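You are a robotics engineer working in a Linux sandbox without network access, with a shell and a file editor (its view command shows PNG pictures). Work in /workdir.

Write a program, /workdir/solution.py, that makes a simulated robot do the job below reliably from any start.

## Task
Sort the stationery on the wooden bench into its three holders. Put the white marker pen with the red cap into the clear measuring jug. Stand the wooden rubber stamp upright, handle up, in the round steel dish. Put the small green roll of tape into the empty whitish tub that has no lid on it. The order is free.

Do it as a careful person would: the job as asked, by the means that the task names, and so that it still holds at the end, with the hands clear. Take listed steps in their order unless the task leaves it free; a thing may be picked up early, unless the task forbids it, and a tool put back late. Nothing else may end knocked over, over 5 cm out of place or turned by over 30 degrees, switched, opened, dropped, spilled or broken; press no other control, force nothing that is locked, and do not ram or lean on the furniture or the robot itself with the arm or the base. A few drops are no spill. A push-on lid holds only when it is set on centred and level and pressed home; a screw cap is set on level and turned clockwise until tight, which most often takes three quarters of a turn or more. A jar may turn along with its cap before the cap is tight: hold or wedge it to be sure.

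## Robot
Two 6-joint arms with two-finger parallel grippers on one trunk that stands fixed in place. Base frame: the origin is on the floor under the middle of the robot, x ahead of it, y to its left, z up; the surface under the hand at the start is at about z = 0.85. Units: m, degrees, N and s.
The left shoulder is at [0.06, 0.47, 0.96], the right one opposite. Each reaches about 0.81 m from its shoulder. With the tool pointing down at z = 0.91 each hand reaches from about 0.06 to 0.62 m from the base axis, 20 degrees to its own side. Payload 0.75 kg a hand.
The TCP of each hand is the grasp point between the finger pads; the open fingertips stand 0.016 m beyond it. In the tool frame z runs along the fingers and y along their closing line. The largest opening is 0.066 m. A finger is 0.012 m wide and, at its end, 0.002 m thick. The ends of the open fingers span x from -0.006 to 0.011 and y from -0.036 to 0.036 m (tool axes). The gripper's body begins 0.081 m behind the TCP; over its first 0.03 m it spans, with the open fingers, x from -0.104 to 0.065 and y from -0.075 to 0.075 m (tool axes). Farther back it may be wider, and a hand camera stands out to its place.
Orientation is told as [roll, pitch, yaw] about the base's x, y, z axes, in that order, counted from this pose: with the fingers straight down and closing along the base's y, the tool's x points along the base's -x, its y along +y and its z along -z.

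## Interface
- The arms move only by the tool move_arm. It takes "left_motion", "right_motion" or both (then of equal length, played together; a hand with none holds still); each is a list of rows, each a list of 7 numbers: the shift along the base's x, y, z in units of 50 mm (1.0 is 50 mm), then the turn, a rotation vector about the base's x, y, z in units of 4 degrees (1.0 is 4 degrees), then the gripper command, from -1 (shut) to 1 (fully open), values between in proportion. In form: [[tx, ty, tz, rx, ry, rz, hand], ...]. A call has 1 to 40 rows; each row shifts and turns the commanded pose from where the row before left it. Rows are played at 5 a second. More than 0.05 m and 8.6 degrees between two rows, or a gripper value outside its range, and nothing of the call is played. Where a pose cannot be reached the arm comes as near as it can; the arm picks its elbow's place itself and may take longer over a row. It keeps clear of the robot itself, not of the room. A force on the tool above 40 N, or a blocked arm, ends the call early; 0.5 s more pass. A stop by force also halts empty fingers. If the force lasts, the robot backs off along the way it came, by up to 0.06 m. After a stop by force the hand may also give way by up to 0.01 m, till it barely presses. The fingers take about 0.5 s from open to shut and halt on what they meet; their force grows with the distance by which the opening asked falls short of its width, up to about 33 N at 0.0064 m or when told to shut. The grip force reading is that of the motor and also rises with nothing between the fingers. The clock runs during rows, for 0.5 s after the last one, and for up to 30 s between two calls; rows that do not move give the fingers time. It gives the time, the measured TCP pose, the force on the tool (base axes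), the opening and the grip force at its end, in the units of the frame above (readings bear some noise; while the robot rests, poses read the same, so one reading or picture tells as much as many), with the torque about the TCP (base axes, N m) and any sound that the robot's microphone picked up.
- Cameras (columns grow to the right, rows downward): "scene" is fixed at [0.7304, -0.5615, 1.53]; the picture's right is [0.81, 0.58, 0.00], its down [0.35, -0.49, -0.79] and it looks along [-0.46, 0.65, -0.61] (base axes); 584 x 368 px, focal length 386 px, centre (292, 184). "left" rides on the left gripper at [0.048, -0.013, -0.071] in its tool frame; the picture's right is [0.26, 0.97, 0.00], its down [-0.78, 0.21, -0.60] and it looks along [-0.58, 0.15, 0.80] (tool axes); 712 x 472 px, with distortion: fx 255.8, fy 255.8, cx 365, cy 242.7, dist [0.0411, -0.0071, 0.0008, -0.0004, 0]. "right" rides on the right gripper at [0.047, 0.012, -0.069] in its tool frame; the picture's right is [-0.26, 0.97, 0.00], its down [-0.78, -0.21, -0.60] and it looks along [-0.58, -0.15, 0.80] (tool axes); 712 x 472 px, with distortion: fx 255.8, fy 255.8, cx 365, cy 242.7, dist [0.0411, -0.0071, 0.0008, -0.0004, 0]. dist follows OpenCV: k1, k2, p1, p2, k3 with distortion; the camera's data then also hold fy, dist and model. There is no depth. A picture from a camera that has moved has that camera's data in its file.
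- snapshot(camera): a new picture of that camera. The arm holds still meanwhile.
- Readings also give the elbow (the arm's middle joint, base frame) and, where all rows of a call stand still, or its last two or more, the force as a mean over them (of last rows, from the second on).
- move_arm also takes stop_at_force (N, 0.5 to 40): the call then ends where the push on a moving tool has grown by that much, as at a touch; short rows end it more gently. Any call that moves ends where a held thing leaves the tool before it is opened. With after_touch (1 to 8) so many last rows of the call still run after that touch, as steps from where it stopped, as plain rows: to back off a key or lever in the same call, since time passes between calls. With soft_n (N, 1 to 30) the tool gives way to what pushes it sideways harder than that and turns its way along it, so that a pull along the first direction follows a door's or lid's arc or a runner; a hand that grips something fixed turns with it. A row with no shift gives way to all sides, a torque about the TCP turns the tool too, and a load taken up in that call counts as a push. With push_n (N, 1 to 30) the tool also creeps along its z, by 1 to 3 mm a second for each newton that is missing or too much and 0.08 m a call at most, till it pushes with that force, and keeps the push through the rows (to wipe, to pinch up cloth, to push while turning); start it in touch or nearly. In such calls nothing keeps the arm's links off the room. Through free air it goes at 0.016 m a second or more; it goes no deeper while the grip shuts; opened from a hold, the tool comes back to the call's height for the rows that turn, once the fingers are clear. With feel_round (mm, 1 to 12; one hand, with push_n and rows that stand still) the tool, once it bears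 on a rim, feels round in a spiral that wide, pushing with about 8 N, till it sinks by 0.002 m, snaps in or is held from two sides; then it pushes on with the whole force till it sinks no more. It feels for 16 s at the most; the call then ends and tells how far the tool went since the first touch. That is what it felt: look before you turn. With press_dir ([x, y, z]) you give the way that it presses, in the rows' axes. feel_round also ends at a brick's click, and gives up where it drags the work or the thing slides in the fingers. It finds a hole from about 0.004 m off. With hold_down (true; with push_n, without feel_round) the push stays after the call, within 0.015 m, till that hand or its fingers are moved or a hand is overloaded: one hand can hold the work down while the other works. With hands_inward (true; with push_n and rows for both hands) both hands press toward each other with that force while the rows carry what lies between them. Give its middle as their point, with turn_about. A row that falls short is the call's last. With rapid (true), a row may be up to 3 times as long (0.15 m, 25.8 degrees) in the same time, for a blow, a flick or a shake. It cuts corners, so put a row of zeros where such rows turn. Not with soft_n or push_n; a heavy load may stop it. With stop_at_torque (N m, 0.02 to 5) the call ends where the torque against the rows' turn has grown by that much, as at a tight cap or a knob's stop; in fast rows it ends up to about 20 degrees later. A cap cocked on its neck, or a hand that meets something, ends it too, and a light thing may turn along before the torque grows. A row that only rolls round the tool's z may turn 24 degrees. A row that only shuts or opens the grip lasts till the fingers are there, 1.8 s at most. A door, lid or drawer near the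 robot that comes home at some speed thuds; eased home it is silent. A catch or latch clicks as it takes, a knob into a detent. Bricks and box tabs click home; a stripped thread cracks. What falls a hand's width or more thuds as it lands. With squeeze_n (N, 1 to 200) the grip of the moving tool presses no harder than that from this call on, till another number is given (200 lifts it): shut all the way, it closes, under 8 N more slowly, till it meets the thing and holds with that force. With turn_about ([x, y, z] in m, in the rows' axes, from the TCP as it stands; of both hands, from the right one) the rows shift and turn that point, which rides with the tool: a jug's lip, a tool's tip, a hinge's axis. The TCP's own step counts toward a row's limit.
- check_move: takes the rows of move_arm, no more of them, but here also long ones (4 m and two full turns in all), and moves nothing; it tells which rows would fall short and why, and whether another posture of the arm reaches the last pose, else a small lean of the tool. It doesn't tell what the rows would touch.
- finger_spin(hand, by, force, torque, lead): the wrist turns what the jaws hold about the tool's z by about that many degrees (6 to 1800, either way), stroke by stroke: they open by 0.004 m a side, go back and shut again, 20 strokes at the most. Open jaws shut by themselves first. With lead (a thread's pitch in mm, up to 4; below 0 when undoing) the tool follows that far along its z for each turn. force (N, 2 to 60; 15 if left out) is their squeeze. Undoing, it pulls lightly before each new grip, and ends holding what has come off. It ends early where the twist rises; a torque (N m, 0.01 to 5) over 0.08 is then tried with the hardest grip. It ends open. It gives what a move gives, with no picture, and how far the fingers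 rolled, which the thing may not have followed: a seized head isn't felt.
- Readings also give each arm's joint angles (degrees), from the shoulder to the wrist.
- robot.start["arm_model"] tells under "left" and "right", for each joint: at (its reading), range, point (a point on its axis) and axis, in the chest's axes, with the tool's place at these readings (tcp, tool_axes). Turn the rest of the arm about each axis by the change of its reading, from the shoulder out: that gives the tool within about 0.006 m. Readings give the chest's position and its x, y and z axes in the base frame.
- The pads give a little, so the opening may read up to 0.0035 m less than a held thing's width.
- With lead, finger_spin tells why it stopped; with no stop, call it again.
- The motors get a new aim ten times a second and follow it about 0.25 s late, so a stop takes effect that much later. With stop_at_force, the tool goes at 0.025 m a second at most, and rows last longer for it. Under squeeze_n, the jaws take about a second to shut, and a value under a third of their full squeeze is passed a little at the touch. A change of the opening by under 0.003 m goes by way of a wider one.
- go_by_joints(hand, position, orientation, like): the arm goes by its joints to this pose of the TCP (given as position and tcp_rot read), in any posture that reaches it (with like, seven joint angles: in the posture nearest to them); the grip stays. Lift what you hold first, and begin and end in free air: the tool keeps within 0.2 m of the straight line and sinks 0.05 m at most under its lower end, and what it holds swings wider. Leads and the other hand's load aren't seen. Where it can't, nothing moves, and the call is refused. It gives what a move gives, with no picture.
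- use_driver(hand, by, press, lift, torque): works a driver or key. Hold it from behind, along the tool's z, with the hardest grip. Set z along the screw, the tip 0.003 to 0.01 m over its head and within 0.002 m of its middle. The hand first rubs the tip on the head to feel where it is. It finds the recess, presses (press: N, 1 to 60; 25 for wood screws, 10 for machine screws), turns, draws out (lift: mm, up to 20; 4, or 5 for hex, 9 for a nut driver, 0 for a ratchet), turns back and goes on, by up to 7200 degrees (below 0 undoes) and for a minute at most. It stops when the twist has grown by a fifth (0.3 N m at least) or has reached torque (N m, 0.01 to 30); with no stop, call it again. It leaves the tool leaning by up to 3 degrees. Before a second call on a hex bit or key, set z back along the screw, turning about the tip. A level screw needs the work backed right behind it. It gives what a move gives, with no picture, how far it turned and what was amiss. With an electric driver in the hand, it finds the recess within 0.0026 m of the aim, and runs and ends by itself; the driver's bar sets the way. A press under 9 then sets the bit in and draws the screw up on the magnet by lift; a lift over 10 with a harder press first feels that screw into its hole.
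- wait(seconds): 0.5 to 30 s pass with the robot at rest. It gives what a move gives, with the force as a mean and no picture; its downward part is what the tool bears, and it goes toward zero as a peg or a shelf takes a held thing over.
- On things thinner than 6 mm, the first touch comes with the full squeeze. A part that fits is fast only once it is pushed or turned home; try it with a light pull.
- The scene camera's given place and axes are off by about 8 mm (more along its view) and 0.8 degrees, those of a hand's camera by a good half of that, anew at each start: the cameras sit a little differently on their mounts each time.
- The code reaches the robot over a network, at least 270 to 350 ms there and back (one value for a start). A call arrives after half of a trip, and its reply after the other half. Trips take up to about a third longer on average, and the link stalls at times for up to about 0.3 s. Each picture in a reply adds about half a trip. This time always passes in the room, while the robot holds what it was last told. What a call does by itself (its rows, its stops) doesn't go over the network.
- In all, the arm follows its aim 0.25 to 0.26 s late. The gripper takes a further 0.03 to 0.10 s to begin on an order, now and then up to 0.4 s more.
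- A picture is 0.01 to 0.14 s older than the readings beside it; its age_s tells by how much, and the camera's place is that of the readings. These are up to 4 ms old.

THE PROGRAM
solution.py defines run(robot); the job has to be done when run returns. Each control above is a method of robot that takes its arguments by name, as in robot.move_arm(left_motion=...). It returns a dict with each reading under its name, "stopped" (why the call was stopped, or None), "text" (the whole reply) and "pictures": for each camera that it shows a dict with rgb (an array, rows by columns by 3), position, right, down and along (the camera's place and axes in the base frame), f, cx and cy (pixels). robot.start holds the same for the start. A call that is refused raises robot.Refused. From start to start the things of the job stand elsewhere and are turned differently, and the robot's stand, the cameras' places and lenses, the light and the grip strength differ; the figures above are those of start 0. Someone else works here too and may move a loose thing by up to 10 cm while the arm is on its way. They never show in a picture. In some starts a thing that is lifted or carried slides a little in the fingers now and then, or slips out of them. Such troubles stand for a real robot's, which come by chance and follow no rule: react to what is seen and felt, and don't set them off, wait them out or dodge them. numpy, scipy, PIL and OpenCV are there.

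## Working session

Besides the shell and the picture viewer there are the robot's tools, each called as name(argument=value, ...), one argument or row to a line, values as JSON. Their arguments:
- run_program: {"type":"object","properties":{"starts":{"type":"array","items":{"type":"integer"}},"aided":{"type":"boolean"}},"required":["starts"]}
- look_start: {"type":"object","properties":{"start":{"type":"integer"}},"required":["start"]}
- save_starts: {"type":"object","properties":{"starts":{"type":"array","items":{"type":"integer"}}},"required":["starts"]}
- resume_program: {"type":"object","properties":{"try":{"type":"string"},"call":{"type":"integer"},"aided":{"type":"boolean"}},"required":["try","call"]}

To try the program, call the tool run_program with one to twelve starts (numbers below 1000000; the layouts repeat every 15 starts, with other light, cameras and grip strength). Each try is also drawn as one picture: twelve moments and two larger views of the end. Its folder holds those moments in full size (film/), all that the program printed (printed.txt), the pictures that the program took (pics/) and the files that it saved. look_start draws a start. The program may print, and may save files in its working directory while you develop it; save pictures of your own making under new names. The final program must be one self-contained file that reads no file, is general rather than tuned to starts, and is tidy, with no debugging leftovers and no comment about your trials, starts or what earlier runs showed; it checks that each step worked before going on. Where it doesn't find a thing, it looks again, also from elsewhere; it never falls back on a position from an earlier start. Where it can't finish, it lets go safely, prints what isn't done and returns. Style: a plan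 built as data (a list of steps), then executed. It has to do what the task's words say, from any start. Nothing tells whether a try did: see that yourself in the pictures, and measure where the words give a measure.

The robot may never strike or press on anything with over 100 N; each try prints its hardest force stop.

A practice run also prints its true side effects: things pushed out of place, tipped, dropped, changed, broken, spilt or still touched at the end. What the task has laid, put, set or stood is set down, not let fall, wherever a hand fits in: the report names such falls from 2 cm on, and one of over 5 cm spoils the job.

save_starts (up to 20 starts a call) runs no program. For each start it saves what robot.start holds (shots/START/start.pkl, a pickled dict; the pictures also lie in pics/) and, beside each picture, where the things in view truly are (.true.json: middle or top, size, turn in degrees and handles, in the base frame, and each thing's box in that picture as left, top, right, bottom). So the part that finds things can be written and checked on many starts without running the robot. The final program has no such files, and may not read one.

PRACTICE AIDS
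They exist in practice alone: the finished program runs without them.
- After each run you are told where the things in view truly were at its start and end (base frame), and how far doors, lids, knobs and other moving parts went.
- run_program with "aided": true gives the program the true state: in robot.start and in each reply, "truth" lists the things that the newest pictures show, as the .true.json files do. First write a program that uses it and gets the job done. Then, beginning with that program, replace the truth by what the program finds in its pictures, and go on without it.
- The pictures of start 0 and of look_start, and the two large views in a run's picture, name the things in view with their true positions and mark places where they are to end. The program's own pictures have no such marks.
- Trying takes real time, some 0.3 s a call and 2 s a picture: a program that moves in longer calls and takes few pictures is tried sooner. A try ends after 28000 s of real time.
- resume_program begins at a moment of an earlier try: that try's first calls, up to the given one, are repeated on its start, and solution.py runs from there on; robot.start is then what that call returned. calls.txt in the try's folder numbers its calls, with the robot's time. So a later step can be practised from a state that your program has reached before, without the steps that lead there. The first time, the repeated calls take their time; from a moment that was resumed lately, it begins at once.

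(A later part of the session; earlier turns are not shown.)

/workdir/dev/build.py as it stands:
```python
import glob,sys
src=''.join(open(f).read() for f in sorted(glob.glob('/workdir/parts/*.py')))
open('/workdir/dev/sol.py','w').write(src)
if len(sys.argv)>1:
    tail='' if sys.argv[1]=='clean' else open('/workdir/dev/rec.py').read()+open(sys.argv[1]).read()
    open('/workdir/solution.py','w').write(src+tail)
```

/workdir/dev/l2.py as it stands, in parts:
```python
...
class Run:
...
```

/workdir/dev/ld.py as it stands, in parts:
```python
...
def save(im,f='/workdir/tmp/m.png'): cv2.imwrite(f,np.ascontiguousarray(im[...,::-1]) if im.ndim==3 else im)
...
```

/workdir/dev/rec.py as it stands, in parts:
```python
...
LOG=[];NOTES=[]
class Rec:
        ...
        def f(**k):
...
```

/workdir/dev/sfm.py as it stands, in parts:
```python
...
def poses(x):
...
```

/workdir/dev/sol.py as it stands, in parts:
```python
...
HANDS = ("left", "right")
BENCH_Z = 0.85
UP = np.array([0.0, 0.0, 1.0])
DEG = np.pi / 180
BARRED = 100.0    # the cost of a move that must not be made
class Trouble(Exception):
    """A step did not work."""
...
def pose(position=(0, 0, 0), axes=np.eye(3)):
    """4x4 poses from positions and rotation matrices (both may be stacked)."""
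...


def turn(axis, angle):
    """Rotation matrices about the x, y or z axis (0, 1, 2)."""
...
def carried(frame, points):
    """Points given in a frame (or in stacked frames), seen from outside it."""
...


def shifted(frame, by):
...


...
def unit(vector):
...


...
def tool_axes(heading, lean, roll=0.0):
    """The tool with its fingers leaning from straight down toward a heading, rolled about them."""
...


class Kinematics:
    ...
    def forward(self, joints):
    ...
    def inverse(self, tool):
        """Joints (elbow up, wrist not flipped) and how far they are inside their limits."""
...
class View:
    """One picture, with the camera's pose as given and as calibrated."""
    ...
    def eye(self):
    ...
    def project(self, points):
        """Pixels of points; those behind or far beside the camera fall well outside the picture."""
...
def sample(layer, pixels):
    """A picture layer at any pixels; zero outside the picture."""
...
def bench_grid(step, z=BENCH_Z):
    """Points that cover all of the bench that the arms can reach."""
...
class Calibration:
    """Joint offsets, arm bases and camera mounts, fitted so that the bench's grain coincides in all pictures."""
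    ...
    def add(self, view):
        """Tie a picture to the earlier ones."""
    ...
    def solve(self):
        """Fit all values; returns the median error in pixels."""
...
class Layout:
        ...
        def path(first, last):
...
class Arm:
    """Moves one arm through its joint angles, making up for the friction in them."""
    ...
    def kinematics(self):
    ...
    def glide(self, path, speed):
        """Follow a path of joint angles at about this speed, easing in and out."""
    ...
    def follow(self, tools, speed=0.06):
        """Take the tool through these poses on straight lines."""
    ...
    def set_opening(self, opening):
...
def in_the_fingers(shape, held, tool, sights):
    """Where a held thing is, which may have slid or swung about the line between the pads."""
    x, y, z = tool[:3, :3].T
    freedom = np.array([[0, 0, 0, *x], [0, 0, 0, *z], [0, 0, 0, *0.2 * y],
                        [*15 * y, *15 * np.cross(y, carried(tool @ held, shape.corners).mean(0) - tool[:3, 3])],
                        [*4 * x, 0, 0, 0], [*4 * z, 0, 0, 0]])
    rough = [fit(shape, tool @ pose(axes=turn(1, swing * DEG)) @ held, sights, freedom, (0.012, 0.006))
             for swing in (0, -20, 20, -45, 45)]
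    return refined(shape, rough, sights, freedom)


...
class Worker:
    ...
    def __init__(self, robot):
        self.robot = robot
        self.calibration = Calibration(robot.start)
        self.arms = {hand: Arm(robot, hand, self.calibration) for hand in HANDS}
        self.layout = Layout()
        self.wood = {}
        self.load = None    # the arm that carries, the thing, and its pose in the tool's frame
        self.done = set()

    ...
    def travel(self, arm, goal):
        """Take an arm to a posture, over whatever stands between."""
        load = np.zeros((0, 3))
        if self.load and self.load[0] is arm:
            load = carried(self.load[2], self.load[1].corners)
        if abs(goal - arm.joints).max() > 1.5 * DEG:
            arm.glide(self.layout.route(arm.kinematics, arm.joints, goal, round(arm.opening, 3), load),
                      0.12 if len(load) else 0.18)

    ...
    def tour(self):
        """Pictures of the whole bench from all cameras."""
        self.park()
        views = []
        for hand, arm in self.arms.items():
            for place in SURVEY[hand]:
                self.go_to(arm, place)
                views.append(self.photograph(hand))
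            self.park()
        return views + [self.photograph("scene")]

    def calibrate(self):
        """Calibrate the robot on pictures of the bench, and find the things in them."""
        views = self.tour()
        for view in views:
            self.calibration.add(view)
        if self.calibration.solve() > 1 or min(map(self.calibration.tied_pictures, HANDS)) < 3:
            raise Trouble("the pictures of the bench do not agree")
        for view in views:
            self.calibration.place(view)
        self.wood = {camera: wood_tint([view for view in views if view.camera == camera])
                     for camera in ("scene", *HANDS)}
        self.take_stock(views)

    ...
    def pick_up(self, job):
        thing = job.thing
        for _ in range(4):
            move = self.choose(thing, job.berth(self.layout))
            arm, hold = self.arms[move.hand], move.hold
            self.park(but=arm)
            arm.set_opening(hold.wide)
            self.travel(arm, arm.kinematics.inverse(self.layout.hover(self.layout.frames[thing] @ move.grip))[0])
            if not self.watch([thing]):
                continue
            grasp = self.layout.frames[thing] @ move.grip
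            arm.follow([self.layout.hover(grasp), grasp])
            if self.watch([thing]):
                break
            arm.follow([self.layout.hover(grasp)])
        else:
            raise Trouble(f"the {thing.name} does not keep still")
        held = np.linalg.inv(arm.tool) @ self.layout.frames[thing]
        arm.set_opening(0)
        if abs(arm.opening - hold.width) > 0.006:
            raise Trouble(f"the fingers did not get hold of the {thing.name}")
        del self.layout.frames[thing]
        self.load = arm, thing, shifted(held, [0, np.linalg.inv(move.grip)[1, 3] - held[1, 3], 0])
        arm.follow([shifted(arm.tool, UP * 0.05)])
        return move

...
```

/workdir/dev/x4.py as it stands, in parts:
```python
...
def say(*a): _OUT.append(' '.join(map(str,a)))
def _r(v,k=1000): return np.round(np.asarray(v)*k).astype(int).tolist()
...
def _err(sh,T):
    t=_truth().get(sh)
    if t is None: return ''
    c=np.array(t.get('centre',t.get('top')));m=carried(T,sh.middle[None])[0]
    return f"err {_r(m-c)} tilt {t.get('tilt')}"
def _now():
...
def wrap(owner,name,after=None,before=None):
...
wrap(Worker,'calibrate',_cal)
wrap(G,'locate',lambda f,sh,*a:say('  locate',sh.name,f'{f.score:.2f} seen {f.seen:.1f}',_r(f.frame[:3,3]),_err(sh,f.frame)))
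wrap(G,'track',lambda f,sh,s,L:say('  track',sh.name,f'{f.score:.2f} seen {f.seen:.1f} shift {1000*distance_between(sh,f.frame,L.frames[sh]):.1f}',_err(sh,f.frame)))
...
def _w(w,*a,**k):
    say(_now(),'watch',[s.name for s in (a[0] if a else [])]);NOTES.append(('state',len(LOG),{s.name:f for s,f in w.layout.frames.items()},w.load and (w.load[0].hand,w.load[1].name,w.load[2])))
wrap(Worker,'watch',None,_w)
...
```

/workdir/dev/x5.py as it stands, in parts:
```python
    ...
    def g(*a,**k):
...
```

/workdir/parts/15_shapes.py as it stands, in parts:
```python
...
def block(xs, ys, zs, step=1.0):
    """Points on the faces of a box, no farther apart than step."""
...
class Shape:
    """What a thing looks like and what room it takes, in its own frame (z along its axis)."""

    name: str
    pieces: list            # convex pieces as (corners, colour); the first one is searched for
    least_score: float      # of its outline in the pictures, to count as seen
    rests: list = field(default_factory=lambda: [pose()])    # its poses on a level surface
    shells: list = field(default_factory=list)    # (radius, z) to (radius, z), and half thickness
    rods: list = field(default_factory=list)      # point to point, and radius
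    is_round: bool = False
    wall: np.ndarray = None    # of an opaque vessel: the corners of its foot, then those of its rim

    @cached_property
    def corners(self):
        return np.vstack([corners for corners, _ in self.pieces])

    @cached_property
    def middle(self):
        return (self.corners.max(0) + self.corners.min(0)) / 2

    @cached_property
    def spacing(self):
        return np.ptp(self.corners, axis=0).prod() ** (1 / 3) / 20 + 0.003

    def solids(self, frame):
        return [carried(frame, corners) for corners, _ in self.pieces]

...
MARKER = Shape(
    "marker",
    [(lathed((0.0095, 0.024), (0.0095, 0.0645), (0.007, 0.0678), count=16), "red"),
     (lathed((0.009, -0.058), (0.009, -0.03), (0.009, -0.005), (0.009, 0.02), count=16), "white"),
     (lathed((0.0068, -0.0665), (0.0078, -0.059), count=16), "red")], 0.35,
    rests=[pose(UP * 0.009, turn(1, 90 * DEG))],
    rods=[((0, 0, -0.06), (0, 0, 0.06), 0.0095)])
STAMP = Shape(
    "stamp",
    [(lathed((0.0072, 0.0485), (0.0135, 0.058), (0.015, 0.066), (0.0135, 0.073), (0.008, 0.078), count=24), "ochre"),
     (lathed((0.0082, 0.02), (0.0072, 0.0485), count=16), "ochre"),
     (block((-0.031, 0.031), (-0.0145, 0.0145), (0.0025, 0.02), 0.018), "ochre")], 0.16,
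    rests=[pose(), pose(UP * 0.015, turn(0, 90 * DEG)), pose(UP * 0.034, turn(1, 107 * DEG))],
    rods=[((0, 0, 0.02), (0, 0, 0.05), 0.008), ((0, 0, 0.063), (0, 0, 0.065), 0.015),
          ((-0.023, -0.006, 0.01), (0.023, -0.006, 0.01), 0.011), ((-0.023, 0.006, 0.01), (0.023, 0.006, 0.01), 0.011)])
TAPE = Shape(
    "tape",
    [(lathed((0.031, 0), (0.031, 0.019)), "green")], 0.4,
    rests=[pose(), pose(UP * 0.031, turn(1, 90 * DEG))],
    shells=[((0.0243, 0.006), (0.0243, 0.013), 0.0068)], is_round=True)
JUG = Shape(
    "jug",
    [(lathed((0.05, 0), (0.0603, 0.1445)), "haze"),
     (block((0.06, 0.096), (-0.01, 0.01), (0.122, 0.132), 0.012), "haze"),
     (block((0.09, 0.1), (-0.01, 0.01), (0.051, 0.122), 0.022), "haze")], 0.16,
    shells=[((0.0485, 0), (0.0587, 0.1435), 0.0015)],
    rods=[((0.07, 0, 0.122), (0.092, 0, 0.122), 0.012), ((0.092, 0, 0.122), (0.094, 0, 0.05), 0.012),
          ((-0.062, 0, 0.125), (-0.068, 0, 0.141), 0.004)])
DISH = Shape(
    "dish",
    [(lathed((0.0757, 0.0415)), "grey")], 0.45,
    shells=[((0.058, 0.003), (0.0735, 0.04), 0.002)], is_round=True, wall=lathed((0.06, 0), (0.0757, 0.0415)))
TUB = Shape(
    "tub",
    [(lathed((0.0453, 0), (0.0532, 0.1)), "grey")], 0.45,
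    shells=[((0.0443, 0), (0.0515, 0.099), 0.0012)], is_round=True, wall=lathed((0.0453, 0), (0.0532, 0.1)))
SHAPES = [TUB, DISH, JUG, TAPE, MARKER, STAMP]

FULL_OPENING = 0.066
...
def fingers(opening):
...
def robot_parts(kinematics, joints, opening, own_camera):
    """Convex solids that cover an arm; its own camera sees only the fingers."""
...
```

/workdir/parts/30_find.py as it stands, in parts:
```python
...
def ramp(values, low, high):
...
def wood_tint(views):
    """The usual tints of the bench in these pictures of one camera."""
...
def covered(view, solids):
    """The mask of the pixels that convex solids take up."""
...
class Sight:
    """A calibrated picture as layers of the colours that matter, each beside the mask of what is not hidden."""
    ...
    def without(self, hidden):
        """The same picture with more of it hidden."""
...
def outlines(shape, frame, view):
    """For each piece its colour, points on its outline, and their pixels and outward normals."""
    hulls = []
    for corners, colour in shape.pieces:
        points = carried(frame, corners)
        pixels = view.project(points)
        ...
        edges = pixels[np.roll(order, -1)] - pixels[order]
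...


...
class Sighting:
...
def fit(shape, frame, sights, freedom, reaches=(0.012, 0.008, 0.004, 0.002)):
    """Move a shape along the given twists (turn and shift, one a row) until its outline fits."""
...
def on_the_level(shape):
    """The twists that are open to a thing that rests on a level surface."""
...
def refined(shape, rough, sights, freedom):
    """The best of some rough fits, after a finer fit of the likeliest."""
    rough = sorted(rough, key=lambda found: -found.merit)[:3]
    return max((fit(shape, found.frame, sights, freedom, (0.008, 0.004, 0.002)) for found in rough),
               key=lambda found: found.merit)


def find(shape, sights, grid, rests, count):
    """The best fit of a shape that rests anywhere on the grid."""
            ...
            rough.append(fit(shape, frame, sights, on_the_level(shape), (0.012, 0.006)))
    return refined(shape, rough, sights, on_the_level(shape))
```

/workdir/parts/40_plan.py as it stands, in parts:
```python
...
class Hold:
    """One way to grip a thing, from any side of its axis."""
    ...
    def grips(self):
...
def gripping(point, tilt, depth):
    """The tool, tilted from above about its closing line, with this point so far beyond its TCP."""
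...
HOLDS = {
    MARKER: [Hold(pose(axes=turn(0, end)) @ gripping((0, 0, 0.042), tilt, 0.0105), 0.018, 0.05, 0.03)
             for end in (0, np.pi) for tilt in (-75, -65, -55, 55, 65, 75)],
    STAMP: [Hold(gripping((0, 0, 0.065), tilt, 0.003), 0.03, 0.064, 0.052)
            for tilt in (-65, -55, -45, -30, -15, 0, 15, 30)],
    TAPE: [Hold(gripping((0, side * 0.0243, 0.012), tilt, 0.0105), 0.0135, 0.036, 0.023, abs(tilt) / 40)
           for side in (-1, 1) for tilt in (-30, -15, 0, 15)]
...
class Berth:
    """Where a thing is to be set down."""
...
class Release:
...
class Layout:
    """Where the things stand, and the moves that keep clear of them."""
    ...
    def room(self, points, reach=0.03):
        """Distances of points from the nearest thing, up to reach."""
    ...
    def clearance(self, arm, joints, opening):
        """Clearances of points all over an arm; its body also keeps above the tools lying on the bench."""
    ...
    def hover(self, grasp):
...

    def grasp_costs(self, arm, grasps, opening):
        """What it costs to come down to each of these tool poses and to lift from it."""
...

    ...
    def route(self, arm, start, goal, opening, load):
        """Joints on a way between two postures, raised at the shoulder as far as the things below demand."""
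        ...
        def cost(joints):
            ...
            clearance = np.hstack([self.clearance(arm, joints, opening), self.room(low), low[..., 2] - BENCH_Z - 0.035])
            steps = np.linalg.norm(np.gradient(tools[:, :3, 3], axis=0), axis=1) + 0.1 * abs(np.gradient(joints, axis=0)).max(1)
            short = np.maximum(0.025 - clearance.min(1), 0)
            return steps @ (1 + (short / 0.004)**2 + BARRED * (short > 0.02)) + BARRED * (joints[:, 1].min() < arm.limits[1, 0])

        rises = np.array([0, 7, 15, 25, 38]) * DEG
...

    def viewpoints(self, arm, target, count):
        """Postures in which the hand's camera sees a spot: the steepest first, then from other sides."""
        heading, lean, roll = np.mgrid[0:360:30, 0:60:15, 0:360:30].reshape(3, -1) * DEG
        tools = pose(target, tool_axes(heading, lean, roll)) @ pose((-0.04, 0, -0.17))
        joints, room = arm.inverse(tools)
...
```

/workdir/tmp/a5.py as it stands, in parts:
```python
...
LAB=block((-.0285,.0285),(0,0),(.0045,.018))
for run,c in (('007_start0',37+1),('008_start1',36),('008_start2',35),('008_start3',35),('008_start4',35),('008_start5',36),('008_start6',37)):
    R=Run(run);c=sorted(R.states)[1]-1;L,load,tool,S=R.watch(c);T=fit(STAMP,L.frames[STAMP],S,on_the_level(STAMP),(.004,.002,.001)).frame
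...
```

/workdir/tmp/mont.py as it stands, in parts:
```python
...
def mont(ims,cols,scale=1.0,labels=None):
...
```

View /workdir/tmp/m.png

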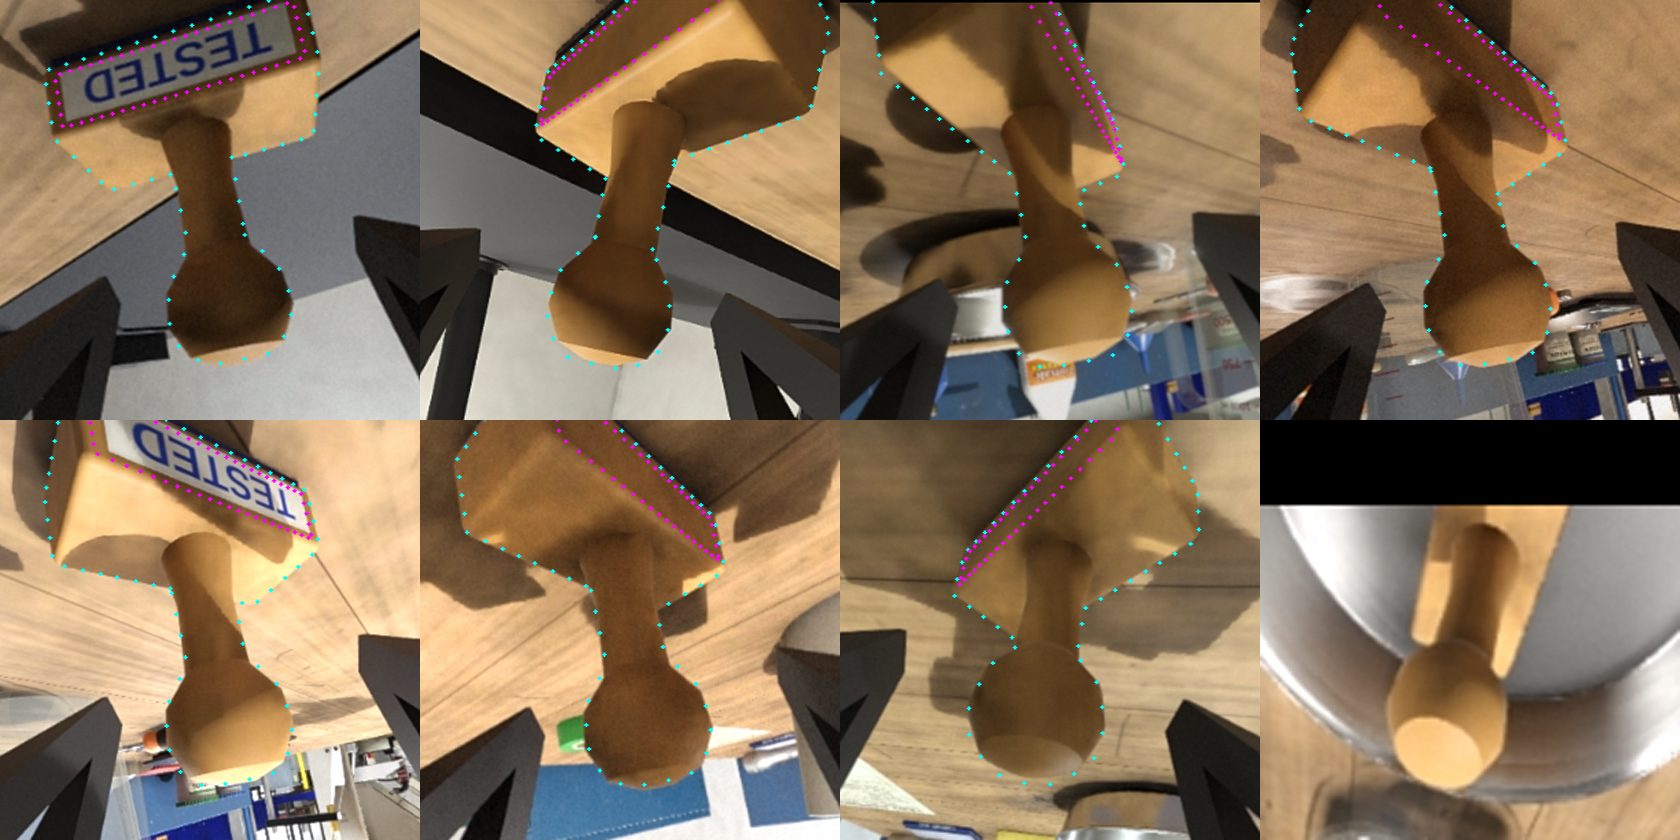

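```bash
cd /workdir; python3 - <<'E'
def sub(p,*pairs):
    s=open(p).read()
    for a,b in pairs:
        assert s.count(a)==1,(p,a,s.count(a));s=s.replace(a,b)
    open(p,'w').write(s)
sub('parts/15_shapes.py',
('''    shells: list = field(default_factory=list)    # (radius, z) to (radius, z), and half thickness
''','''    leanings: list = field(default_factory=list)  # further poses that it takes inside a vessel
    label: np.ndarray = None                      # corners of a grey patch on its +y side
    shells: list = field(default_factory=list)    # (radius, z) to (radius, z), and half thickness
'''),
('''    wall: np.ndarray = None    # of an opaque vessel: the corners of its foot, then those of its rim
''','''    floor: float = None        # of a vessel: the height of its floor
    wall: np.ndarray = None    # of an opaque vessel: the corners of its foot, then those of its rim
'''),
('''    @cached_property
    def spacing''','''    @cached_property
    def top(self):
        return self.corners[:, 2].max()

    @cached_property
    def spacing'''),
('''    def solids(self''','''    def centre(self, frame):
        return carried(frame, self.middle[None])[..., 0, :]

    def contains(self, frame, point):
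        """Whether a point lies within the rim of this vessel, seen from above."""
        return np.linalg.norm((point - frame[:3, 3])[:2]) < self.shells[0][1][0]

    def solids(self'''),
('''    rests=[pose(UP * 0.009, turn(1, 90 * DEG))],
''','''    rests=[pose(UP * 0.009, turn(1, 90 * DEG))],
    leanings=[pose(UP * 0.055, turn(1, tilt * DEG)) for tilt in (40, 140)],
'''),
('''pose(UP * 0.034, turn(1, 107 * DEG))],
''','''pose(UP * 0.034, turn(1, 107 * DEG))],
    leanings=[pose(UP * 0.014, turn(0, 66 * DEG)), pose(UP * 0.03, turn(1, 75 * DEG))],
    label=block((-0.027, 0.027), (0.0145, 0.0145), (0.0055, 0.017)),
'''),
('''(0.0135, 0.073), (0.008, 0.078)''','''(0.013, 0.073), (0.009, 0.0775)'''),
('''(-0.068, 0, 0.141), 0.004)])''','''(-0.068, 0, 0.141), 0.004)], floor=0.004)'''),
('''0.002)], is_round=True, wall=''','''0.002)], is_round=True,
    floor=0.014, wall='''),
('''0.0012)], is_round=True, wall=''','''0.0012)], is_round=True,
    floor=0.0035, wall='''),
('''SHAPES = [TUB, DISH, JUG, TAPE, MARKER, STAMP]
''','''VESSELS = [TUB, DISH, JUG]
THINGS = [TAPE, MARKER, STAMP]
'''))
sub('parts/30_find.py',
('''    hulls = []
    for corners, colour in shape.pieces:
''','''    hulls, pieces = [], shape.pieces
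    if shape.label is not None and unit(view.eye - frame[:3, 3]) @ frame[:3, 1] > 0.3:
        pieces = pieces + [(shape.label, "grey")]
    for corners, colour in pieces:
'''),
('''    rough = sorted(rough, key=lambda found: -found.merit)[:3]
    return max((fit(shape, found.frame, sights, freedom, (0.008, 0.004, 0.002)) for found in rough),
               key=lambda found: found.merit)
''','''    frames = [found.frame for found in sorted(rough, key=lambda found: -found.merit)[:3]]
    if shape.label is not None:
        frames += [frame @ pose(axes=turn(2, np.pi)) for frame in frames]
    return max((fit(shape, frame, sights, freedom, (0.008, 0.004, 0.002)) for frame in frames),
               key=lambda found: found.merit)
'''),
('''def find(shape, sights, grid, rests, count):''','''def find(shape, sights, grid, rests, count, freedom):'''),
('''    return refined(shape, rough, sights, on_the_level(shape))''','''    return refined(shape, rough, sights, freedom)'''))
sub('parts/40_plan.py',
('''for tilt in (-75, -65, -55, 55, 65, 75)],
''','''for tilt in (-75, -65, -55, 55, 65, 75)]
            + [Hold(gripping((0, 0, along), tilt, 0.0105), 0.018, 0.044, 0.03)
               for along in (-0.025, 0.025) for tilt in (-115, -90, -65, 65, 90, 115)],
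'''),
('''for tilt in (-65, -55, -45, -30, -15, 0, 15, 30)],''','''for tilt in (-115, -90, -65, -55, -45, -30, -15, 0, 15, 30, 60, 90, 115)],'''),
('''            steps = np.linalg.norm(np.gradient(tools[:, :3, 3], axis=0), axis=1) + 0.1 * abs(np.gradient(joints, axis=0)).max(1)
            short = np.maximum(0.025 - clearance.min(1), 0)
            return steps @ (1 + (short / 0.004)**2 + BARRED * (short > 0.02)) + BARRED * (joints[:, 1].min() < arm.limits[1, 0])
''','''            shifts = np.gradient(tools[:, :3, 3], axis=0)
            steps = np.linalg.norm(shifts, axis=1) + 0.1 * abs(np.gradient(joints, axis=0)).max(1)
            short = np.maximum(0.025 - clearance.min(1), 0)
            below = np.maximum(BENCH_Z + JUG.top + 0.03 - tools[:, 2, 3], 0)
            return (steps @ (1 + (short / 0.004)**2 + BARRED * (short > 0.02))
                    + np.hypot(*shifts.T[:2]) @ (below / 0.04)**2 + BARRED * (joints[:, 1].min() < arm.limits[1, 0]))
'''),
('''def viewpoints(self, arm, target, count):''','''def viewpoints(self, arm, target, distance, count=3):'''),
('''pose((-0.04, 0, -0.17))''','''pose((0, 0, -distance))'''),
('''    def grasp_costs(''','''    def vessel_at(self, point):
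        return next((vessel for vessel in VESSELS
                     if vessel in self.frames and vessel.contains(self.frames[vessel], point)), None)

    def grasp_costs('''))
E
cat > parts/55_watch.py <<'E'


# ---------------------------------------------------------------- keeping track of things

ANY_WAY = np.diag([12, 12, 20, 1, 1, 0.7])


def distance_between(shape, first, second):
    """How far a thing has moved between two poses."""
    corners = np.zeros((1, 3)) if shape in VESSELS else shape.middle[None] if shape.is_round else shape.corners
    return np.linalg.norm(carried(first, corners) - carried(second, corners), axis=1).max()


def patch(spot, half, z):
    """A level square of points round a spot."""
    x, y = np.mgrid[-half:half:0.004, -half:half:0.004]
    return np.stack([x + spot[0], y + spot[1], np.full_like(x, z)], -1)


def unblocked(sights, layout, shape, spot):
    """The pictures without the vessels that stand before a spot; a vessel that it lies in shows its mouth."""
    result = []
    for sight in sights:
        view = sight.view
        hidden = np.zeros_like(sight.free)
        for other, frame in layout.frames.items():
            if other is shape or other.wall is None:
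                continue
            wall = carried(frame, other.wall)
            if other.contains(frame, spot):
                hidden += covered(view, [wall]) * (1 - covered(view, [wall[len(wall) // 2:]]))
            elif shape is JUG or np.hypot(*(frame[:3, 3] - view.eye)[:2]) < np.hypot(*(spot - view.eye)[:2]):
                hidden += covered(view, [wall])
        result.append(sight.without(hidden.clip(0, 1)))
    return result


def find_on_bench(shape, sights, layout):
    if shape is JUG:
        sights = unblocked(sights, layout, shape, np.zeros(3))
    found = find(shape, sights, bench_grid(0.004), shape.rests, 6, on_the_level(shape))
    if shape is JUG or shape in THINGS and layout.vessel_at(shape.centre(found.frame)) is None:
        sights = unblocked(sights, layout, shape, found.frame[:3, 3])
        return fit(shape, found.frame, sights, on_the_level(shape), (0.004, 0.002))
    return found


def find_in(vessel, thing, sights, layout):
    """The best fit of a thing inside a vessel, in any attitude."""
    frame = layout.frames[vessel]
    sights = unblocked(sights, layout, thing, frame[:3, 3])
    found = find(thing, sights, patch(frame[:3, 3], 0.08, BENCH_Z + vessel.floor), thing.rests + thing.leanings, 2, ANY_WAY)
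    return found if vessel.contains(frame, thing.centre(found.frame)) else Sighting(found.frame, 0, found.seen)


def track(shape, sights, layout):
    """Follow a thing from where it last stood: its sighting, which is poor if it is hidden or gone."""
    frame = layout.frames[shape]
    sights = unblocked(sights, layout, shape, frame[:3, 3])
    if shape in THINGS and layout.vessel_at(shape.centre(frame)):
        return fit(shape, frame, sights, ANY_WAY, (0.004, 0.002))
    stayed = fit(shape, frame, sights, on_the_level(shape), (0.006, 0.003, 0.002))
    if stayed.seen < 0.4:
        return stayed
    rest = min(shape.rests, key=lambda rest: np.linalg.norm(abs(rest[2, :3]) - abs(frame[2, :3])))
    moved = find(shape, sights, patch(frame[:3, 3], 0.2, BENCH_Z), [rest], 3, on_the_level(shape))
    return moved if moved.merit > max(shape.least_score, 1.3 * stayed.score) else stayed


def in_the_fingers(shape, held, tool, sights):
    """Where a held thing is: as before, unless it has plainly slid or swung about the line between the pads."""
    x, y, z = tool[:3, :3].T
    pads = tool[:3, 3] + 0.008 * z
    lever = carried(tool @ held, shape.corners).mean(0) - pads
    freedom = np.array([[0, 0, 0, *0.5 * x], [0, 0, 0, *0.5 * z], [0, 0, 0, *0.2 * y],
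                        [*15 * y, *15 * np.cross(y, lever)], [*3 * x, *3 * np.cross(x, lever)], [*3 * z, *3 * np.cross(z, lever)]])
    stayed = fit(shape, tool @ held, sights, freedom, (0.002,))
    swings = pose(pads, tool[:3, :3] @ turn(1, np.radians([0, -18, 18, -40, 40]))) @ pose((0, 0, -0.008)) @ held
    slid = refined(shape, [fit(shape, frame, sights, freedom, (0.012, 0.006)) for frame in swings], sights, freedom)
    return slid if slid.merit > max(0.7 * shape.least_score, stayed.score + 0.08) else Sighting(tool @ held, stayed.score, stayed.seen)


def bare_spots(sights, layout):
    """Spots near the robot with nothing but wood round them."""
    grid = bench_grid(0.01)
    strange = []
    for sight in sights:
        pixels = sight.view.project(grid)
        unlike_wood = ramp(abs(sample(sight.tints, pixels)[..., :2] / [0.3, 0.15]).max(-1), 0.6, 1.2)
        strange.append(np.where(sample(sight.free, pixels) > 0.9, unlike_wood, np.nan))
    strange = np.ma.median(np.ma.masked_invalid(strange), axis=0).filled(1)
    spots, clutter = grid[::4, ::4], ndimage.uniform_filter(strange, 13)[::4, ::4]
    free = (clutter < 0.06) & (abs(spots[..., 0] - 0.38) < 0.11) & (abs(spots[..., 1] - 0.1) < 0.45)
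    return spots[free]
E
cat > parts/60_work.py <<'E'


# ---------------------------------------------------------------- the work

@dataclass(eq=False)
class Job:
    """A thing and the vessel that it goes into."""

    thing: Shape
    vessel: Shape
    rest: np.ndarray      # the thing's pose on the vessel's floor
    lean: float           # how far the tool may lean as it brings the thing; with none it has to stand upright
    least_score: float    # of its outline, to count as seen in the vessel

    def berth(self, layout):
        return Berth(layout.frames[self.vessel][:3, 3] + UP * self.vessel.floor, self.vessel.top - self.vessel.floor,
                     self.thing.centre(self.rest)[2], self.lean, None if self.lean else np.eye(3))


@dataclass
class Load:
    """A thing as a hand holds it, or is to hold it."""

    arm: Arm
    thing: Shape
    hold: Hold
    held: np.ndarray    # the thing's pose in the tool's frame


# Poses as x, y, z and, in degrees, the heading, lean and roll of the fingers.
PARKED = {"left": (0.36, 0.48, 1.22, -70, 55, 180), "right": (0.36, -0.48, 1.22, 70, 55, 180)}
SURVEY = {
    "left": [(0.45, 0.5, 1.16, 30, 40, 165), (0.4, 0.25, 1.2, 15, 40, 165), (0.3, 0.05, 1.12, -105, 10, 90),
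             (0.45, 0.45, 1.16, -75, 40, 150), (0.5, 0.4, 1.2, -45, 30, 180), (0.4, 0.65, 1.24, -30, 40, -150)],
    "right": [(0.5, -0.15, 1.2, 15, 40, 165), (0.4, -0.2, 1.24, -15, 40, -165), (0.35, -0.45, 1.16, 75, 20, 30),
              (0.35, -0.25, 1.16, -45, 40, 150), (0.55, -0.35, 1.16, 75, 40, -120), (0.35, -0.05, 1.2, 60, 40, -150)]}
DETOUR = 9.0    # the cost of laying a thing down on the way to take a new grip


class Worker:
    """The robot at its bench, and what it knows about the things there."""

    def __init__(self, robot):
        self.robot = robot
        self.calibration = Calibration(robot.start)
        self.arms = {hand: Arm(robot, hand, self.calibration) for hand in HANDS}
        self.layout = Layout()
        self.wood = {}          # the bench's tint in each camera
        self.spots = []         # where a thing can be laid down
        self.load = None
        self.way_out = None     # an arm that is down among the things, and its way back up
        self.doubtful = set()   # things that are not quite where the layout has them
        self.sorted = {}        # things that were seen in their vessels
        self.checked = set()    # those of them that nothing can have disturbed since

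    # ---- moving

    def travel(self, arm, goal):
        """Take an arm to a posture, over whatever stands between."""
        loaded = self.load and self.load.arm is arm
        corners = carried(self.load.held, self.load.thing.corners) if loaded else np.zeros((0, 3))
        if abs(goal - arm.joints).max() > 2.5 * DEG:
            arm.glide(self.layout.route(arm.kinematics, arm.joints, goal, round(arm.opening, 3), corners),
                      0.12 if loaded else 0.18)

    def go_to(self, arm, place):
        self.travel(arm, arm.nominal.inverse(pose(place[:3], tool_axes(*np.radians(place[3:]))))[0])

    def park(self, but=None):
        for hand, arm in self.arms.items():
            if arm is not but:
                self.go_to(arm, PARKED[hand])

    def descend(self, arm, way):
        """Go down a way, given from its lower end, and stay there if nothing has changed meanwhile."""
        self.way_out = arm, way
        arm.follow(way[::-1])
        if self.watch():
            return True
        self.back_out()
        return False

    def back_out(self):
        if self.way_out:
            (arm, way), self.way_out = self.way_out, None
            arm.follow([tool for tool in way[:-1] if tool[2, 3] > arm.tool[2, 3] + 0.008] + [way[-1]])

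    # ---- looking

    def photograph(self, camera):
        picture = self.robot.snapshot(camera=camera)["pictures"][camera]
        view = View(picture, camera, {hand: (arm.joints, arm.opening) for hand, arm in self.arms.items()})
        self.calibration.place(view)
        return view

    def sight(self, view):
        parts = [part for hand, (joints, opening) in view.arms.items()
                 for part in robot_parts(self.calibration.arm(hand), joints, opening, hand == view.camera)]
        return Sight(view, self.wood[view.camera], parts)

    def past_load(self, sight):
        """A picture without what the hand holds."""
        if not self.load:
            return sight
        tool = self.load.arm.kinematics.forward(sight.view.arms[self.load.arm.hand][0])
        return sight.without(covered(sight.view, self.load.thing.solids(tool @ self.load.held)))

    def tour(self):
        """Pictures of the whole bench from all cameras."""
        self.park()
        views = []
        for hand, arm in self.arms.items():
            for place in SURVEY[hand]:
                self.go_to(arm, place)
                views.append(self.photograph(hand))
            self.park()
        return views + [self.photograph("scene")]

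    def look_round(self, spot):
        """Pictures of a spot from above and from two sides, taken by the nearer hand."""
        arm = min(self.arms.values(), key=lambda arm: np.linalg.norm(arm.nominal.shoulder - spot))
        self.park(but=arm)
        views, target = [], np.append(spot[:2], BENCH_Z + 0.06)
        for joints in self.layout.viewpoints(arm.kinematics, target, 0.29 if self.load else 0.2):
            self.travel(arm, joints)
            views.append(self.photograph(arm.hand))
        return [self.past_load(self.sight(view)) for view in views + [self.photograph("scene")]]

    def update(self, shape, frame):
        """Note a thing's new pose; a vessel takes along what it holds."""
        for thing, vessel in self.sorted.items():
            if vessel is shape:
                self.layout.frames[thing] = shifted(self.layout.frames[thing], (frame - self.layout.frames[shape])[:3, 3])
        self.layout.frames[shape] = frame

    def watch(self, needed=None):
        """Look from where the cameras are. Tells whether all things are about where they were."""
        sights = [self.sight(self.photograph(camera)) for camera in ("scene", *HANDS)]
        steady = True
        if self.load:
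            load, tool = self.load, self.load.arm.tool
            if load.arm.opening < 0.005:
                raise Trouble(f"the {load.thing.name} has slipped out")
            found = in_the_fingers(load.thing, load.held, tool, unblocked(sights, self.layout, load.thing, tool[:3, 3]))
            steady = distance_between(load.thing, found.frame, tool @ load.held) < 0.008
            load.held = np.linalg.inv(tool) @ found.frame
        sights = [self.past_load(sight) for sight in sights]
        for shape, frame in list(self.layout.frames.items()):
            if shape in self.sorted:
                continue
            found = track(shape, sights, self.layout)
            seen = found.merit > shape.least_score
            moved = seen and distance_between(shape, found.frame, frame) > (0.012 if shape is needed else 0.016)
            absent = found.seen > 0.6 and found.score < 0.4 * shape.least_score and shape in (needed, *VESSELS)
            if moved or seen and shape is needed:
                self.update(shape, found.frame)
            if moved or absent:
                self.doubtful.add(shape)
        return steady and not self.doubtful

    def settle_doubts(self):
        """Take a close look at each thing that has been moved."""
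        while self.doubtful:
            shape = self.doubtful.pop()
            self.checked.clear()
            found = track(shape, self.look_round(self.layout.frames[shape][:3, 3]), self.layout)
            if found.merit < shape.least_score:
                raise Trouble(f"the {shape.name} is gone from its place")
            self.update(shape, found.frame)

    def take_stock(self, sights):
        """Find all vessels, and all things that lie on the bench."""
        self.doubtful.clear()
        for shape in VESSELS + THINGS:
            if shape not in self.sorted and not (self.load and self.load.thing is shape):
                found = find_on_bench(shape, sights, self.layout)
                if found.merit > shape.least_score and (shape in VESSELS or not self.layout.vessel_at(shape.centre(found.frame))):
                    self.update(shape, found.frame)
                elif shape in THINGS:
                    self.layout.frames.pop(shape, None)
        self.spots = bare_spots(sights, self.layout)

    def calibrate(self):
        """Calibrate the robot on pictures of the bench, and find the things in them."""
        views = self.tour()
        for view in views:
            self.calibration.add(view)
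        if self.calibration.solve() > 1 or min(map(self.calibration.tied_pictures, HANDS)) < 3:
            raise Trouble("the pictures of the bench do not agree")
        for view in views:
            self.calibration.place(view)
        self.wood = {camera: wood_tint([view for view in views if view.camera == camera])
                     for camera in ("scene", *HANDS)}
        self.take_stock([self.sight(view) for view in views])

    def look_into(self, vessel, job):
        """Look for a job's thing in a vessel, and note whether it is where it belongs."""
        sights = self.look_round(self.layout.frames[vessel][:3, 3])
        found = track(vessel, sights, self.layout)
        if found.merit > vessel.least_score:
            self.update(vessel, found.frame)
        found = find_in(vessel, job.thing, sights, self.layout)
        self.sorted.pop(job.thing, None)
        self.layout.frames.pop(job.thing, None)
        if found.merit > job.least_score:
            self.layout.frames[job.thing] = found.frame
            if vessel is job.vessel and (job.lean or found.frame[2, 2] > np.cos(20 * DEG)):
                self.sorted[job.thing] = vessel
                self.checked.add(job.thing)

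    # ---- handling

    def release(self, job, load, near=None):
        return self.layout.without(job.thing).release(
            load.arm.kinematics, job.thing, load.held, load.hold.loose, job.berth(self.layout), near)

    def grasps(self, thing):
        """For each hand and hold that can take a thing where it is, the load and its cost."""
        for arm in self.arms.values():
            for hold in HOLDS[thing]:
                costs = self.layout.grasp_costs(arm.kinematics, self.layout.frames[thing] @ hold.grips, hold.wide)
                if costs.min() < BARRED:
                    yield Load(arm, thing, hold, np.linalg.inv(hold.grips[costs.argmin()])), costs.min() + hold.cost

    def stopovers(self, job):
        """Poses for a thing on bare spots of the bench, and what it costs to take it on from each."""
        layout, thing = self.layout.without(job.thing), job.thing
        spots = np.reshape([spot for spot in self.spots if layout.room(spot[None] + UP * 0.03, 0.1)[0] > 0.09], (-1, 3))
        spots = spots[::len(spots) // 14 + 1]
        turns = turn(2, np.arange(8) * 45 * DEG)
        frames = (pose(spots[:, None, None], turns[:, None]) @ np.array(thing.rests[:2])).reshape(-1, 4, 4)
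        if not len(frames):
            raise Trouble(f"there is no room to lay the {thing.name} down")
        loads = [Load(arm, thing, hold, np.linalg.inv(hold.grip)) for arm in self.arms.values() for hold in HOLDS[thing]]
        onward = np.full(len(frames), BARRED)
        for cost, load in sorted(((self.release(job, load).cost + load.hold.cost, load) for load in loads),
                                 key=lambda pair: pair[0])[:3]:
            grasps = (frames[:, None] @ load.hold.grips[::3]).reshape(-1, 4, 4)
            costs = layout.grasp_costs(load.arm.kinematics, grasps, load.hold.wide).reshape(len(frames), -1)
            onward = np.minimum(onward, cost + costs.min(1))
        return frames, onward

    def stopover(self, load, frames, onward):
        """The best of these poses to lay a load down in, and the cost of that and of going on."""
        costs = self.layout.without(load.thing).grasp_costs(
            load.arm.kinematics, frames @ np.linalg.inv(load.held), load.hold.loose)
        costs += np.where(costs < BARRED, onward, 2 * BARRED)
        return frames[costs.argmin()], costs.min()

    def choose(self, job):
        """The best grip on a thing, and whether it takes the thing straight to its vessel."""
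        grasps = list(self.grasps(job.thing))
        options = [(cost + self.release(job, load).cost, load, True) for load, cost in grasps]
        if grasps and min(option[0] for option in options) > DETOUR + 5:
            stopovers = self.stopovers(job)
            options += [(cost + DETOUR + self.stopover(load, *stopovers)[1], load, False) for load, cost in grasps]
        cost, load, straight = min(options, key=lambda option: option[0], default=(BARRED, None, None))
        if cost >= BARRED:
            raise Trouble(f"no hand can take the {job.thing.name} to the {job.vessel.name}")
        return load, straight

    def pick_up(self, job):
        """Grip a thing and lift it. Tells whether this grip takes it straight to its vessel."""
        thing = job.thing
        for _ in range(5):
            self.settle_doubts()
            load, straight = self.choose(job)
            arm, grip = load.arm, np.linalg.inv(load.held)
            self.park(but=arm)
            arm.set_opening(load.hold.wide)
            self.travel(arm, arm.kinematics.inverse(self.layout.hover(self.layout.frames[thing] @ grip))[0])
            if self.watch(thing):
                grasp = self.layout.frames[thing] @ grip
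                if self.descend(arm, [grasp, self.layout.hover(grasp)]):
                    break
        else:
            raise Trouble(f"the {thing.name} does not keep still")
        frame = self.layout.frames[thing]
        arm.set_opening(0)
        if abs(arm.opening - load.hold.width) > 0.006:
            arm.set_opening(load.hold.wide)
            raise Trouble(f"the fingers did not get hold of the {thing.name}")
        held = np.linalg.inv(arm.tool) @ frame
        load.held = shifted(held, [0, (load.held - held)[1, 3], 0])
        self.load = load
        del self.layout.frames[thing]
        vessel = self.layout.vessel_at(thing.centre(frame))
        self.way_out = arm, [shifted(arm.tool, UP * (0.05 + (vessel.top - 0.03 if vessel else 0)))]
        self.back_out()
        self.watch()
        return straight

    def set_down(self, plan, vessel=None):
        """Bring the load down along a release that is planned anew after each look, and let go."""
        load, arm, release = self.load, self.load.arm, None
        for _ in range(6):
            self.settle_doubts()
            release = plan(release)
            self.park(but=arm)
            self.travel(arm, arm.kinematics.inverse(release.way[-1])[0])
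            if self.watch(vessel):
                release = plan(release)
                step = np.linalg.inv(arm.tool) @ release.way[-1]
                if np.linalg.norm(step[:3, 3]) < 0.04 and np.trace(step[:3, :3]) > 2.8 and self.descend(arm, release.way):
                    break
        else:
            raise Trouble(f"the {load.thing.name} cannot be brought down steadily")
        self.layout.frames[load.thing], self.load = arm.tool @ load.held, None
        arm.set_opening(load.hold.loose)
        self.back_out()
        arm.set_opening(FULL_OPENING)

    def put_in(self, job):
        def plan(last):
            release = last and self.release(job, self.load, last.values)
            if not last or release.cost > last.cost + 2:
                release = min(filter(None, [release, self.release(job, self.load)]), key=lambda release: release.cost)
            if release.cost >= BARRED:
                raise Trouble(f"the {job.thing.name} cannot go into the {job.vessel.name} as it is held")
            return release

        self.set_down(plan, job.vessel)
        self.look_into(job.vessel, job)
        if job.thing not in self.sorted:
            raise Trouble(f"the {job.thing.name} is not seen to rest properly in the {job.vessel.name}")

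    def lay_down(self, job):
        """Lay the load on the bench, from where it is best taken on."""
        def plan(_):
            frame, cost = self.stopover(self.load, *self.stopovers(job))
            if cost >= 2 * BARRED:
                raise Trouble(f"there is no place to lay the {job.thing.name} down")
            low = shifted(frame, UP * 0.001) @ np.linalg.inv(self.load.held)
            return Release(np.array([low, shifted(low, UP * 0.05)]), cost, None)

        self.set_down(plan)
        self.doubtful.add(job.thing)

    # ---- steps

    def sort(self, job):
        """Bring a thing into its vessel, unless it is there."""
        if job.vessel not in self.layout.frames:
            raise Trouble(f"the {job.vessel.name} is not found")
        if job.thing in self.sorted and job.thing not in self.checked:
            self.look_into(job.vessel, job)
        if self.load:
            self.lay_down(job)
        for vessel in sorted(VESSELS, key=lambda vessel: vessel is not job.vessel):
            if job.thing not in self.layout.frames and vessel in self.layout.frames:
                self.look_into(vessel, job)
        if job.thing not in self.layout.frames:
            raise Trouble(f"the {job.thing.name} is not found")
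        for _ in range(3):
            if job.thing not in self.sorted:
                (self.put_in if self.pick_up(job) else self.lay_down)(job)
        if job.thing not in self.sorted:
            raise Trouble(f"no grip takes the {job.thing.name} to the {job.vessel.name}")

    def recover(self):
        """Get clear of the things, and find out anew where they are."""
        self.checked.clear()
        if self.load:
            self.load.arm.set_opening(0)
            if self.load.arm.opening < 0.005:
                self.load = None
        self.back_out()
        for arm in self.arms.values():
            if not (self.load and self.load.arm is arm):
                arm.set_opening(FULL_OPENING)
        if self.wood:
            self.take_stock([self.past_load(self.sight(view)) for view in self.tour()])


JOBS = [Job(STAMP, DISH, pose(), 0, 0.16),
        Job(TAPE, TUB, pose(), 35 * DEG, 0.25),
        Job(MARKER, JUG, MARKER.leanings[0], 55 * DEG, 0.2)]


def run(robot):
    worker = Worker(robot)
    worker.calibrate()
    for job in JOBS + JOBS:
        for attempt in range(3):
            try:
                if attempt:
                    worker.recover()
                worker.sort(job)
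                break
            except Trouble as trouble:
                print(trouble)
    worker.park()
E
sed -i 's/^def bare_spots(sights, layout)/def bare_spots(sights)/' parts/55_watch.py; sed -i 's/bare_spots(sights, self.layout)/bare_spots(sights)/' parts/60_work.py
python3 - <<'E'
p='/workdir/dev/x4.py';s=open(p).read()
s=s.replace("wrap(G,'locate',","wrap(G,'find_on_bench',")
s=s.replace("say(_now(),'watch',[s.name for s in (a[0] if a else [])])","say(_now(),'watch',a[0].name if a and a[0] else '')").replace("w.load and (w.load[0].hand,w.load[1].name,w.load[2])","w.load and (w.load.arm.hand,w.load.thing.name,w.load.held)")
import re
s=re.sub(r"wrap\(Worker,'choose'.*\n","""wrap(Worker,'choose',lambda m,w,j:say(_now(),'choose',j.thing.name,m[0].arm.hand,'hold',HOLDS[j.thing].index(m[0].hold),'straight' if m[1] else 'DETOUR'))
wrap(Worker,'descend',None,lambda w,a,way:w.load and say(_now(),'descend lowest',_r(carried(way[0]@w.load.held,w.load.thing.corners)[:,2].min()),'mid',_r(w.load.thing.centre(way[0]@w.load.held))))
wrap(Worker,'look_round',None,lambda w,p:(say(_now(),'look_round',_r(p)),NOTES.append(('round',len(LOG),{s.name:f for s,f in w.layout.frames.items()},p))))
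wrap(Worker,'recover',None,lambda w:say(_now(),'RECOVER'))
wrap(Worker,'sort')
wrap(Worker,'stopover',lambda r,w,l,f,o:w.load and say(_now(),'stopover',_r(r[0][:3,3]),f'{r[1]:.1f} of',len(f)))
wrap(G,'find_in',lambda f,v,sh,*a:say('  find_in',v.name,sh.name,f'{f.score:.2f} seen {f.seen:.1f} tilt {np.degrees(np.arccos(f.frame[2,2])):.0f}',_err(sh,f.frame)))
wrap(Worker,'take_stock',lambda r,w,s:say('  spots',len(w.spots)))
""",s)
s=re.sub(r"wrap\(Worker,'is_sorted'.*\n_LAST.*\nwrap\(G,'refined'.*\n","",s)
s=s.replace("c=np.array(t.get('centre',t.get('top')));m=carried(T,sh.middle[None])[0]","c=np.array(t.get('centre',t.get('top')));m=sh.centre(T) if sh is not DISH else T[:3,3]+UP*.014")
open(p,'w').write(s)
E
sed -i 's/^BY=.*/SHAPES=VESSELS+THINGS;BY={s.name:s for s in SHAPES}/' dev/l2.py
python3 dev/build.py dev/x4.py; python3 -c "import solution"
```

```text
(no output)
```

```bash
cd /workdir; export OMP_NUM_THREADS=1 OPENBLAS_NUM_THREADS=1; cat >> dev/l2.py <<'E'
class Fake:
    def __init__(s,start): s.start=start
def worker(R,L):
    w=Worker(Fake(R.LOG[0][2]));w.calibration.values=R.cal.values;w.wood=R.wood;w.layout=L
    w.spots=bare_spots([R.sight(i) for i in sorted(R.V)[:13]]);return w
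E
cat > tmp/a6.py <<'E'
import sys,time;sys.path.insert(0,'/workdir/dev')
from l2 import *
R=Run('008_start5');L,load,tool,S=R.watch(115);L.frames[MARKER]=track(MARKER,S,L).frame
w=worker(R,L);print(len(w.spots));t=time.time();load,st=w.choose(JOBS[2]);print(load.arm.hand,HOLDS[MARKER].index(load.hold),st,time.time()-t)
t=time.time();so=w.stopovers(JOBS[2]);print(len(so[0]),(so[1]<BARRED).sum(),w.stopover(load,*so),time.time()-t)
ims=[]
for r in range(1,7):
    R=Run(f'008_start{r}');w=worker(R,L);s=R.sight(sorted(R.V)[12]);im=s.view.rgb.copy()
    for u in s.view.project(w.spots): cv2.circle(im,tuple(u.astype(int)),2,(0,255,255),-1)
    ims.append(im)
save(mont(ims,3,1))
E
python3 tmp/a6.py
cat > tmp/a7.py <<'E'
import sys,time;sys.path.insert(0,'/workdir/dev')
from l2 import *
import sol
rec=[];_r=sol.refined
def rr(*a):
    f=_r(*a);rec.append(f);return f
sol.refined=rr
for run in sys.argv[1:]:
    R=Run(run);out={}
    for c,(L,load) in R.states.items():
        if not load or c+2 not in R.V: continue
        L,load,tool,S=R.watch(c-1);sh=load[1];t=time.time()
        f=in_the_fingers(sh,load[2],tool,unblocked(S,L,sh,tool[:3,3]));g=rec[-1]
        out.setdefault(sh.name,[]).append(f"{f.score:.2f}/{g.merit:.2f}@{1000*distance_between(sh,g.frame,tool@load[2]):.0f}{'!' if f is g else ''}")
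    print(run,' | '.join(k+' '+' '.join(v) for k,v in out.items()),f'{time.time()-t:.1f}s')
E
python3 tmp/a7.py 008_start{1,2,3,4,5,6}
```

```text
86
right 5 False 15.045846939086914
96 72 (array([[ 0.   ,  0.707,  0.707,  0.3  ],
       [-0.   ,  0.707, -0.707, -0.12 ],
       [-1.   ,  0.   ,  0.   ,  0.859],
       [ 0.   ,  0.   ,  0.   ,  1.   ]]), np.float64(0.8896920350653945)) 12.44647765159607
008_start1 stamp 0.62/0.62@69! 0.57/0.57@71! 0.49/0.49@71! | tape 0.81/0.81@1 0.75/0.78@2 0.25/0.21@14 | marker 0.56/0.61@4 0.38/0.43@5 0.28/0.19@19 0.2s
008_start2 stamp 0.37/0.39@4 0.40/0.40@3 0.31/0.36@8 | tape 0.72/0.80@3 0.87/0.87@3! 0.32/0.34@8 | marker 0.54/0.53@1 0.37/0.43@4 0.23/0.25@7 0.2s
008_start3 stamp 0.57/0.58@2 0.54/0.60@7 0.38/0.37@11 | tape 0.66/0.71@2 0.82/0.86@2 0.14/0.25@8 | marker 0.54/0.56@6 0.46/0.47@4 0.42/0.45@4 0.35/0.38@7 0.2s
008_start4 stamp 0.44/0.50@3 0.32/0.36@5 0.30/0.32@12 | tape 0.72/0.76@3 0.84/0.84@3! 0.23/0.26@8 | marker 0.43/0.43@2 0.24/0.26@36 0.27/0.29@6 0.28/0.27@49 0.27/0.29@6 0.2s
008_start5 stamp 0.58/0.58@4 0.44/0.45@8 0.37/0.37@3 | tape 0.75/0.79@3 0.76/0.77@2 0.40/0.33@18 0.79/0.81@2 0.37/0.44@10 0.1s
008_start6 stamp 0.57/0.58@4 0.58/0.60@9 0.50/0.54@6 | tape 0.87/0.87@5! 0.78/0.78@4! 0.24/0.19@5 | marker 0.41/0.35@3 0.31/0.35@5 0.1s
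```

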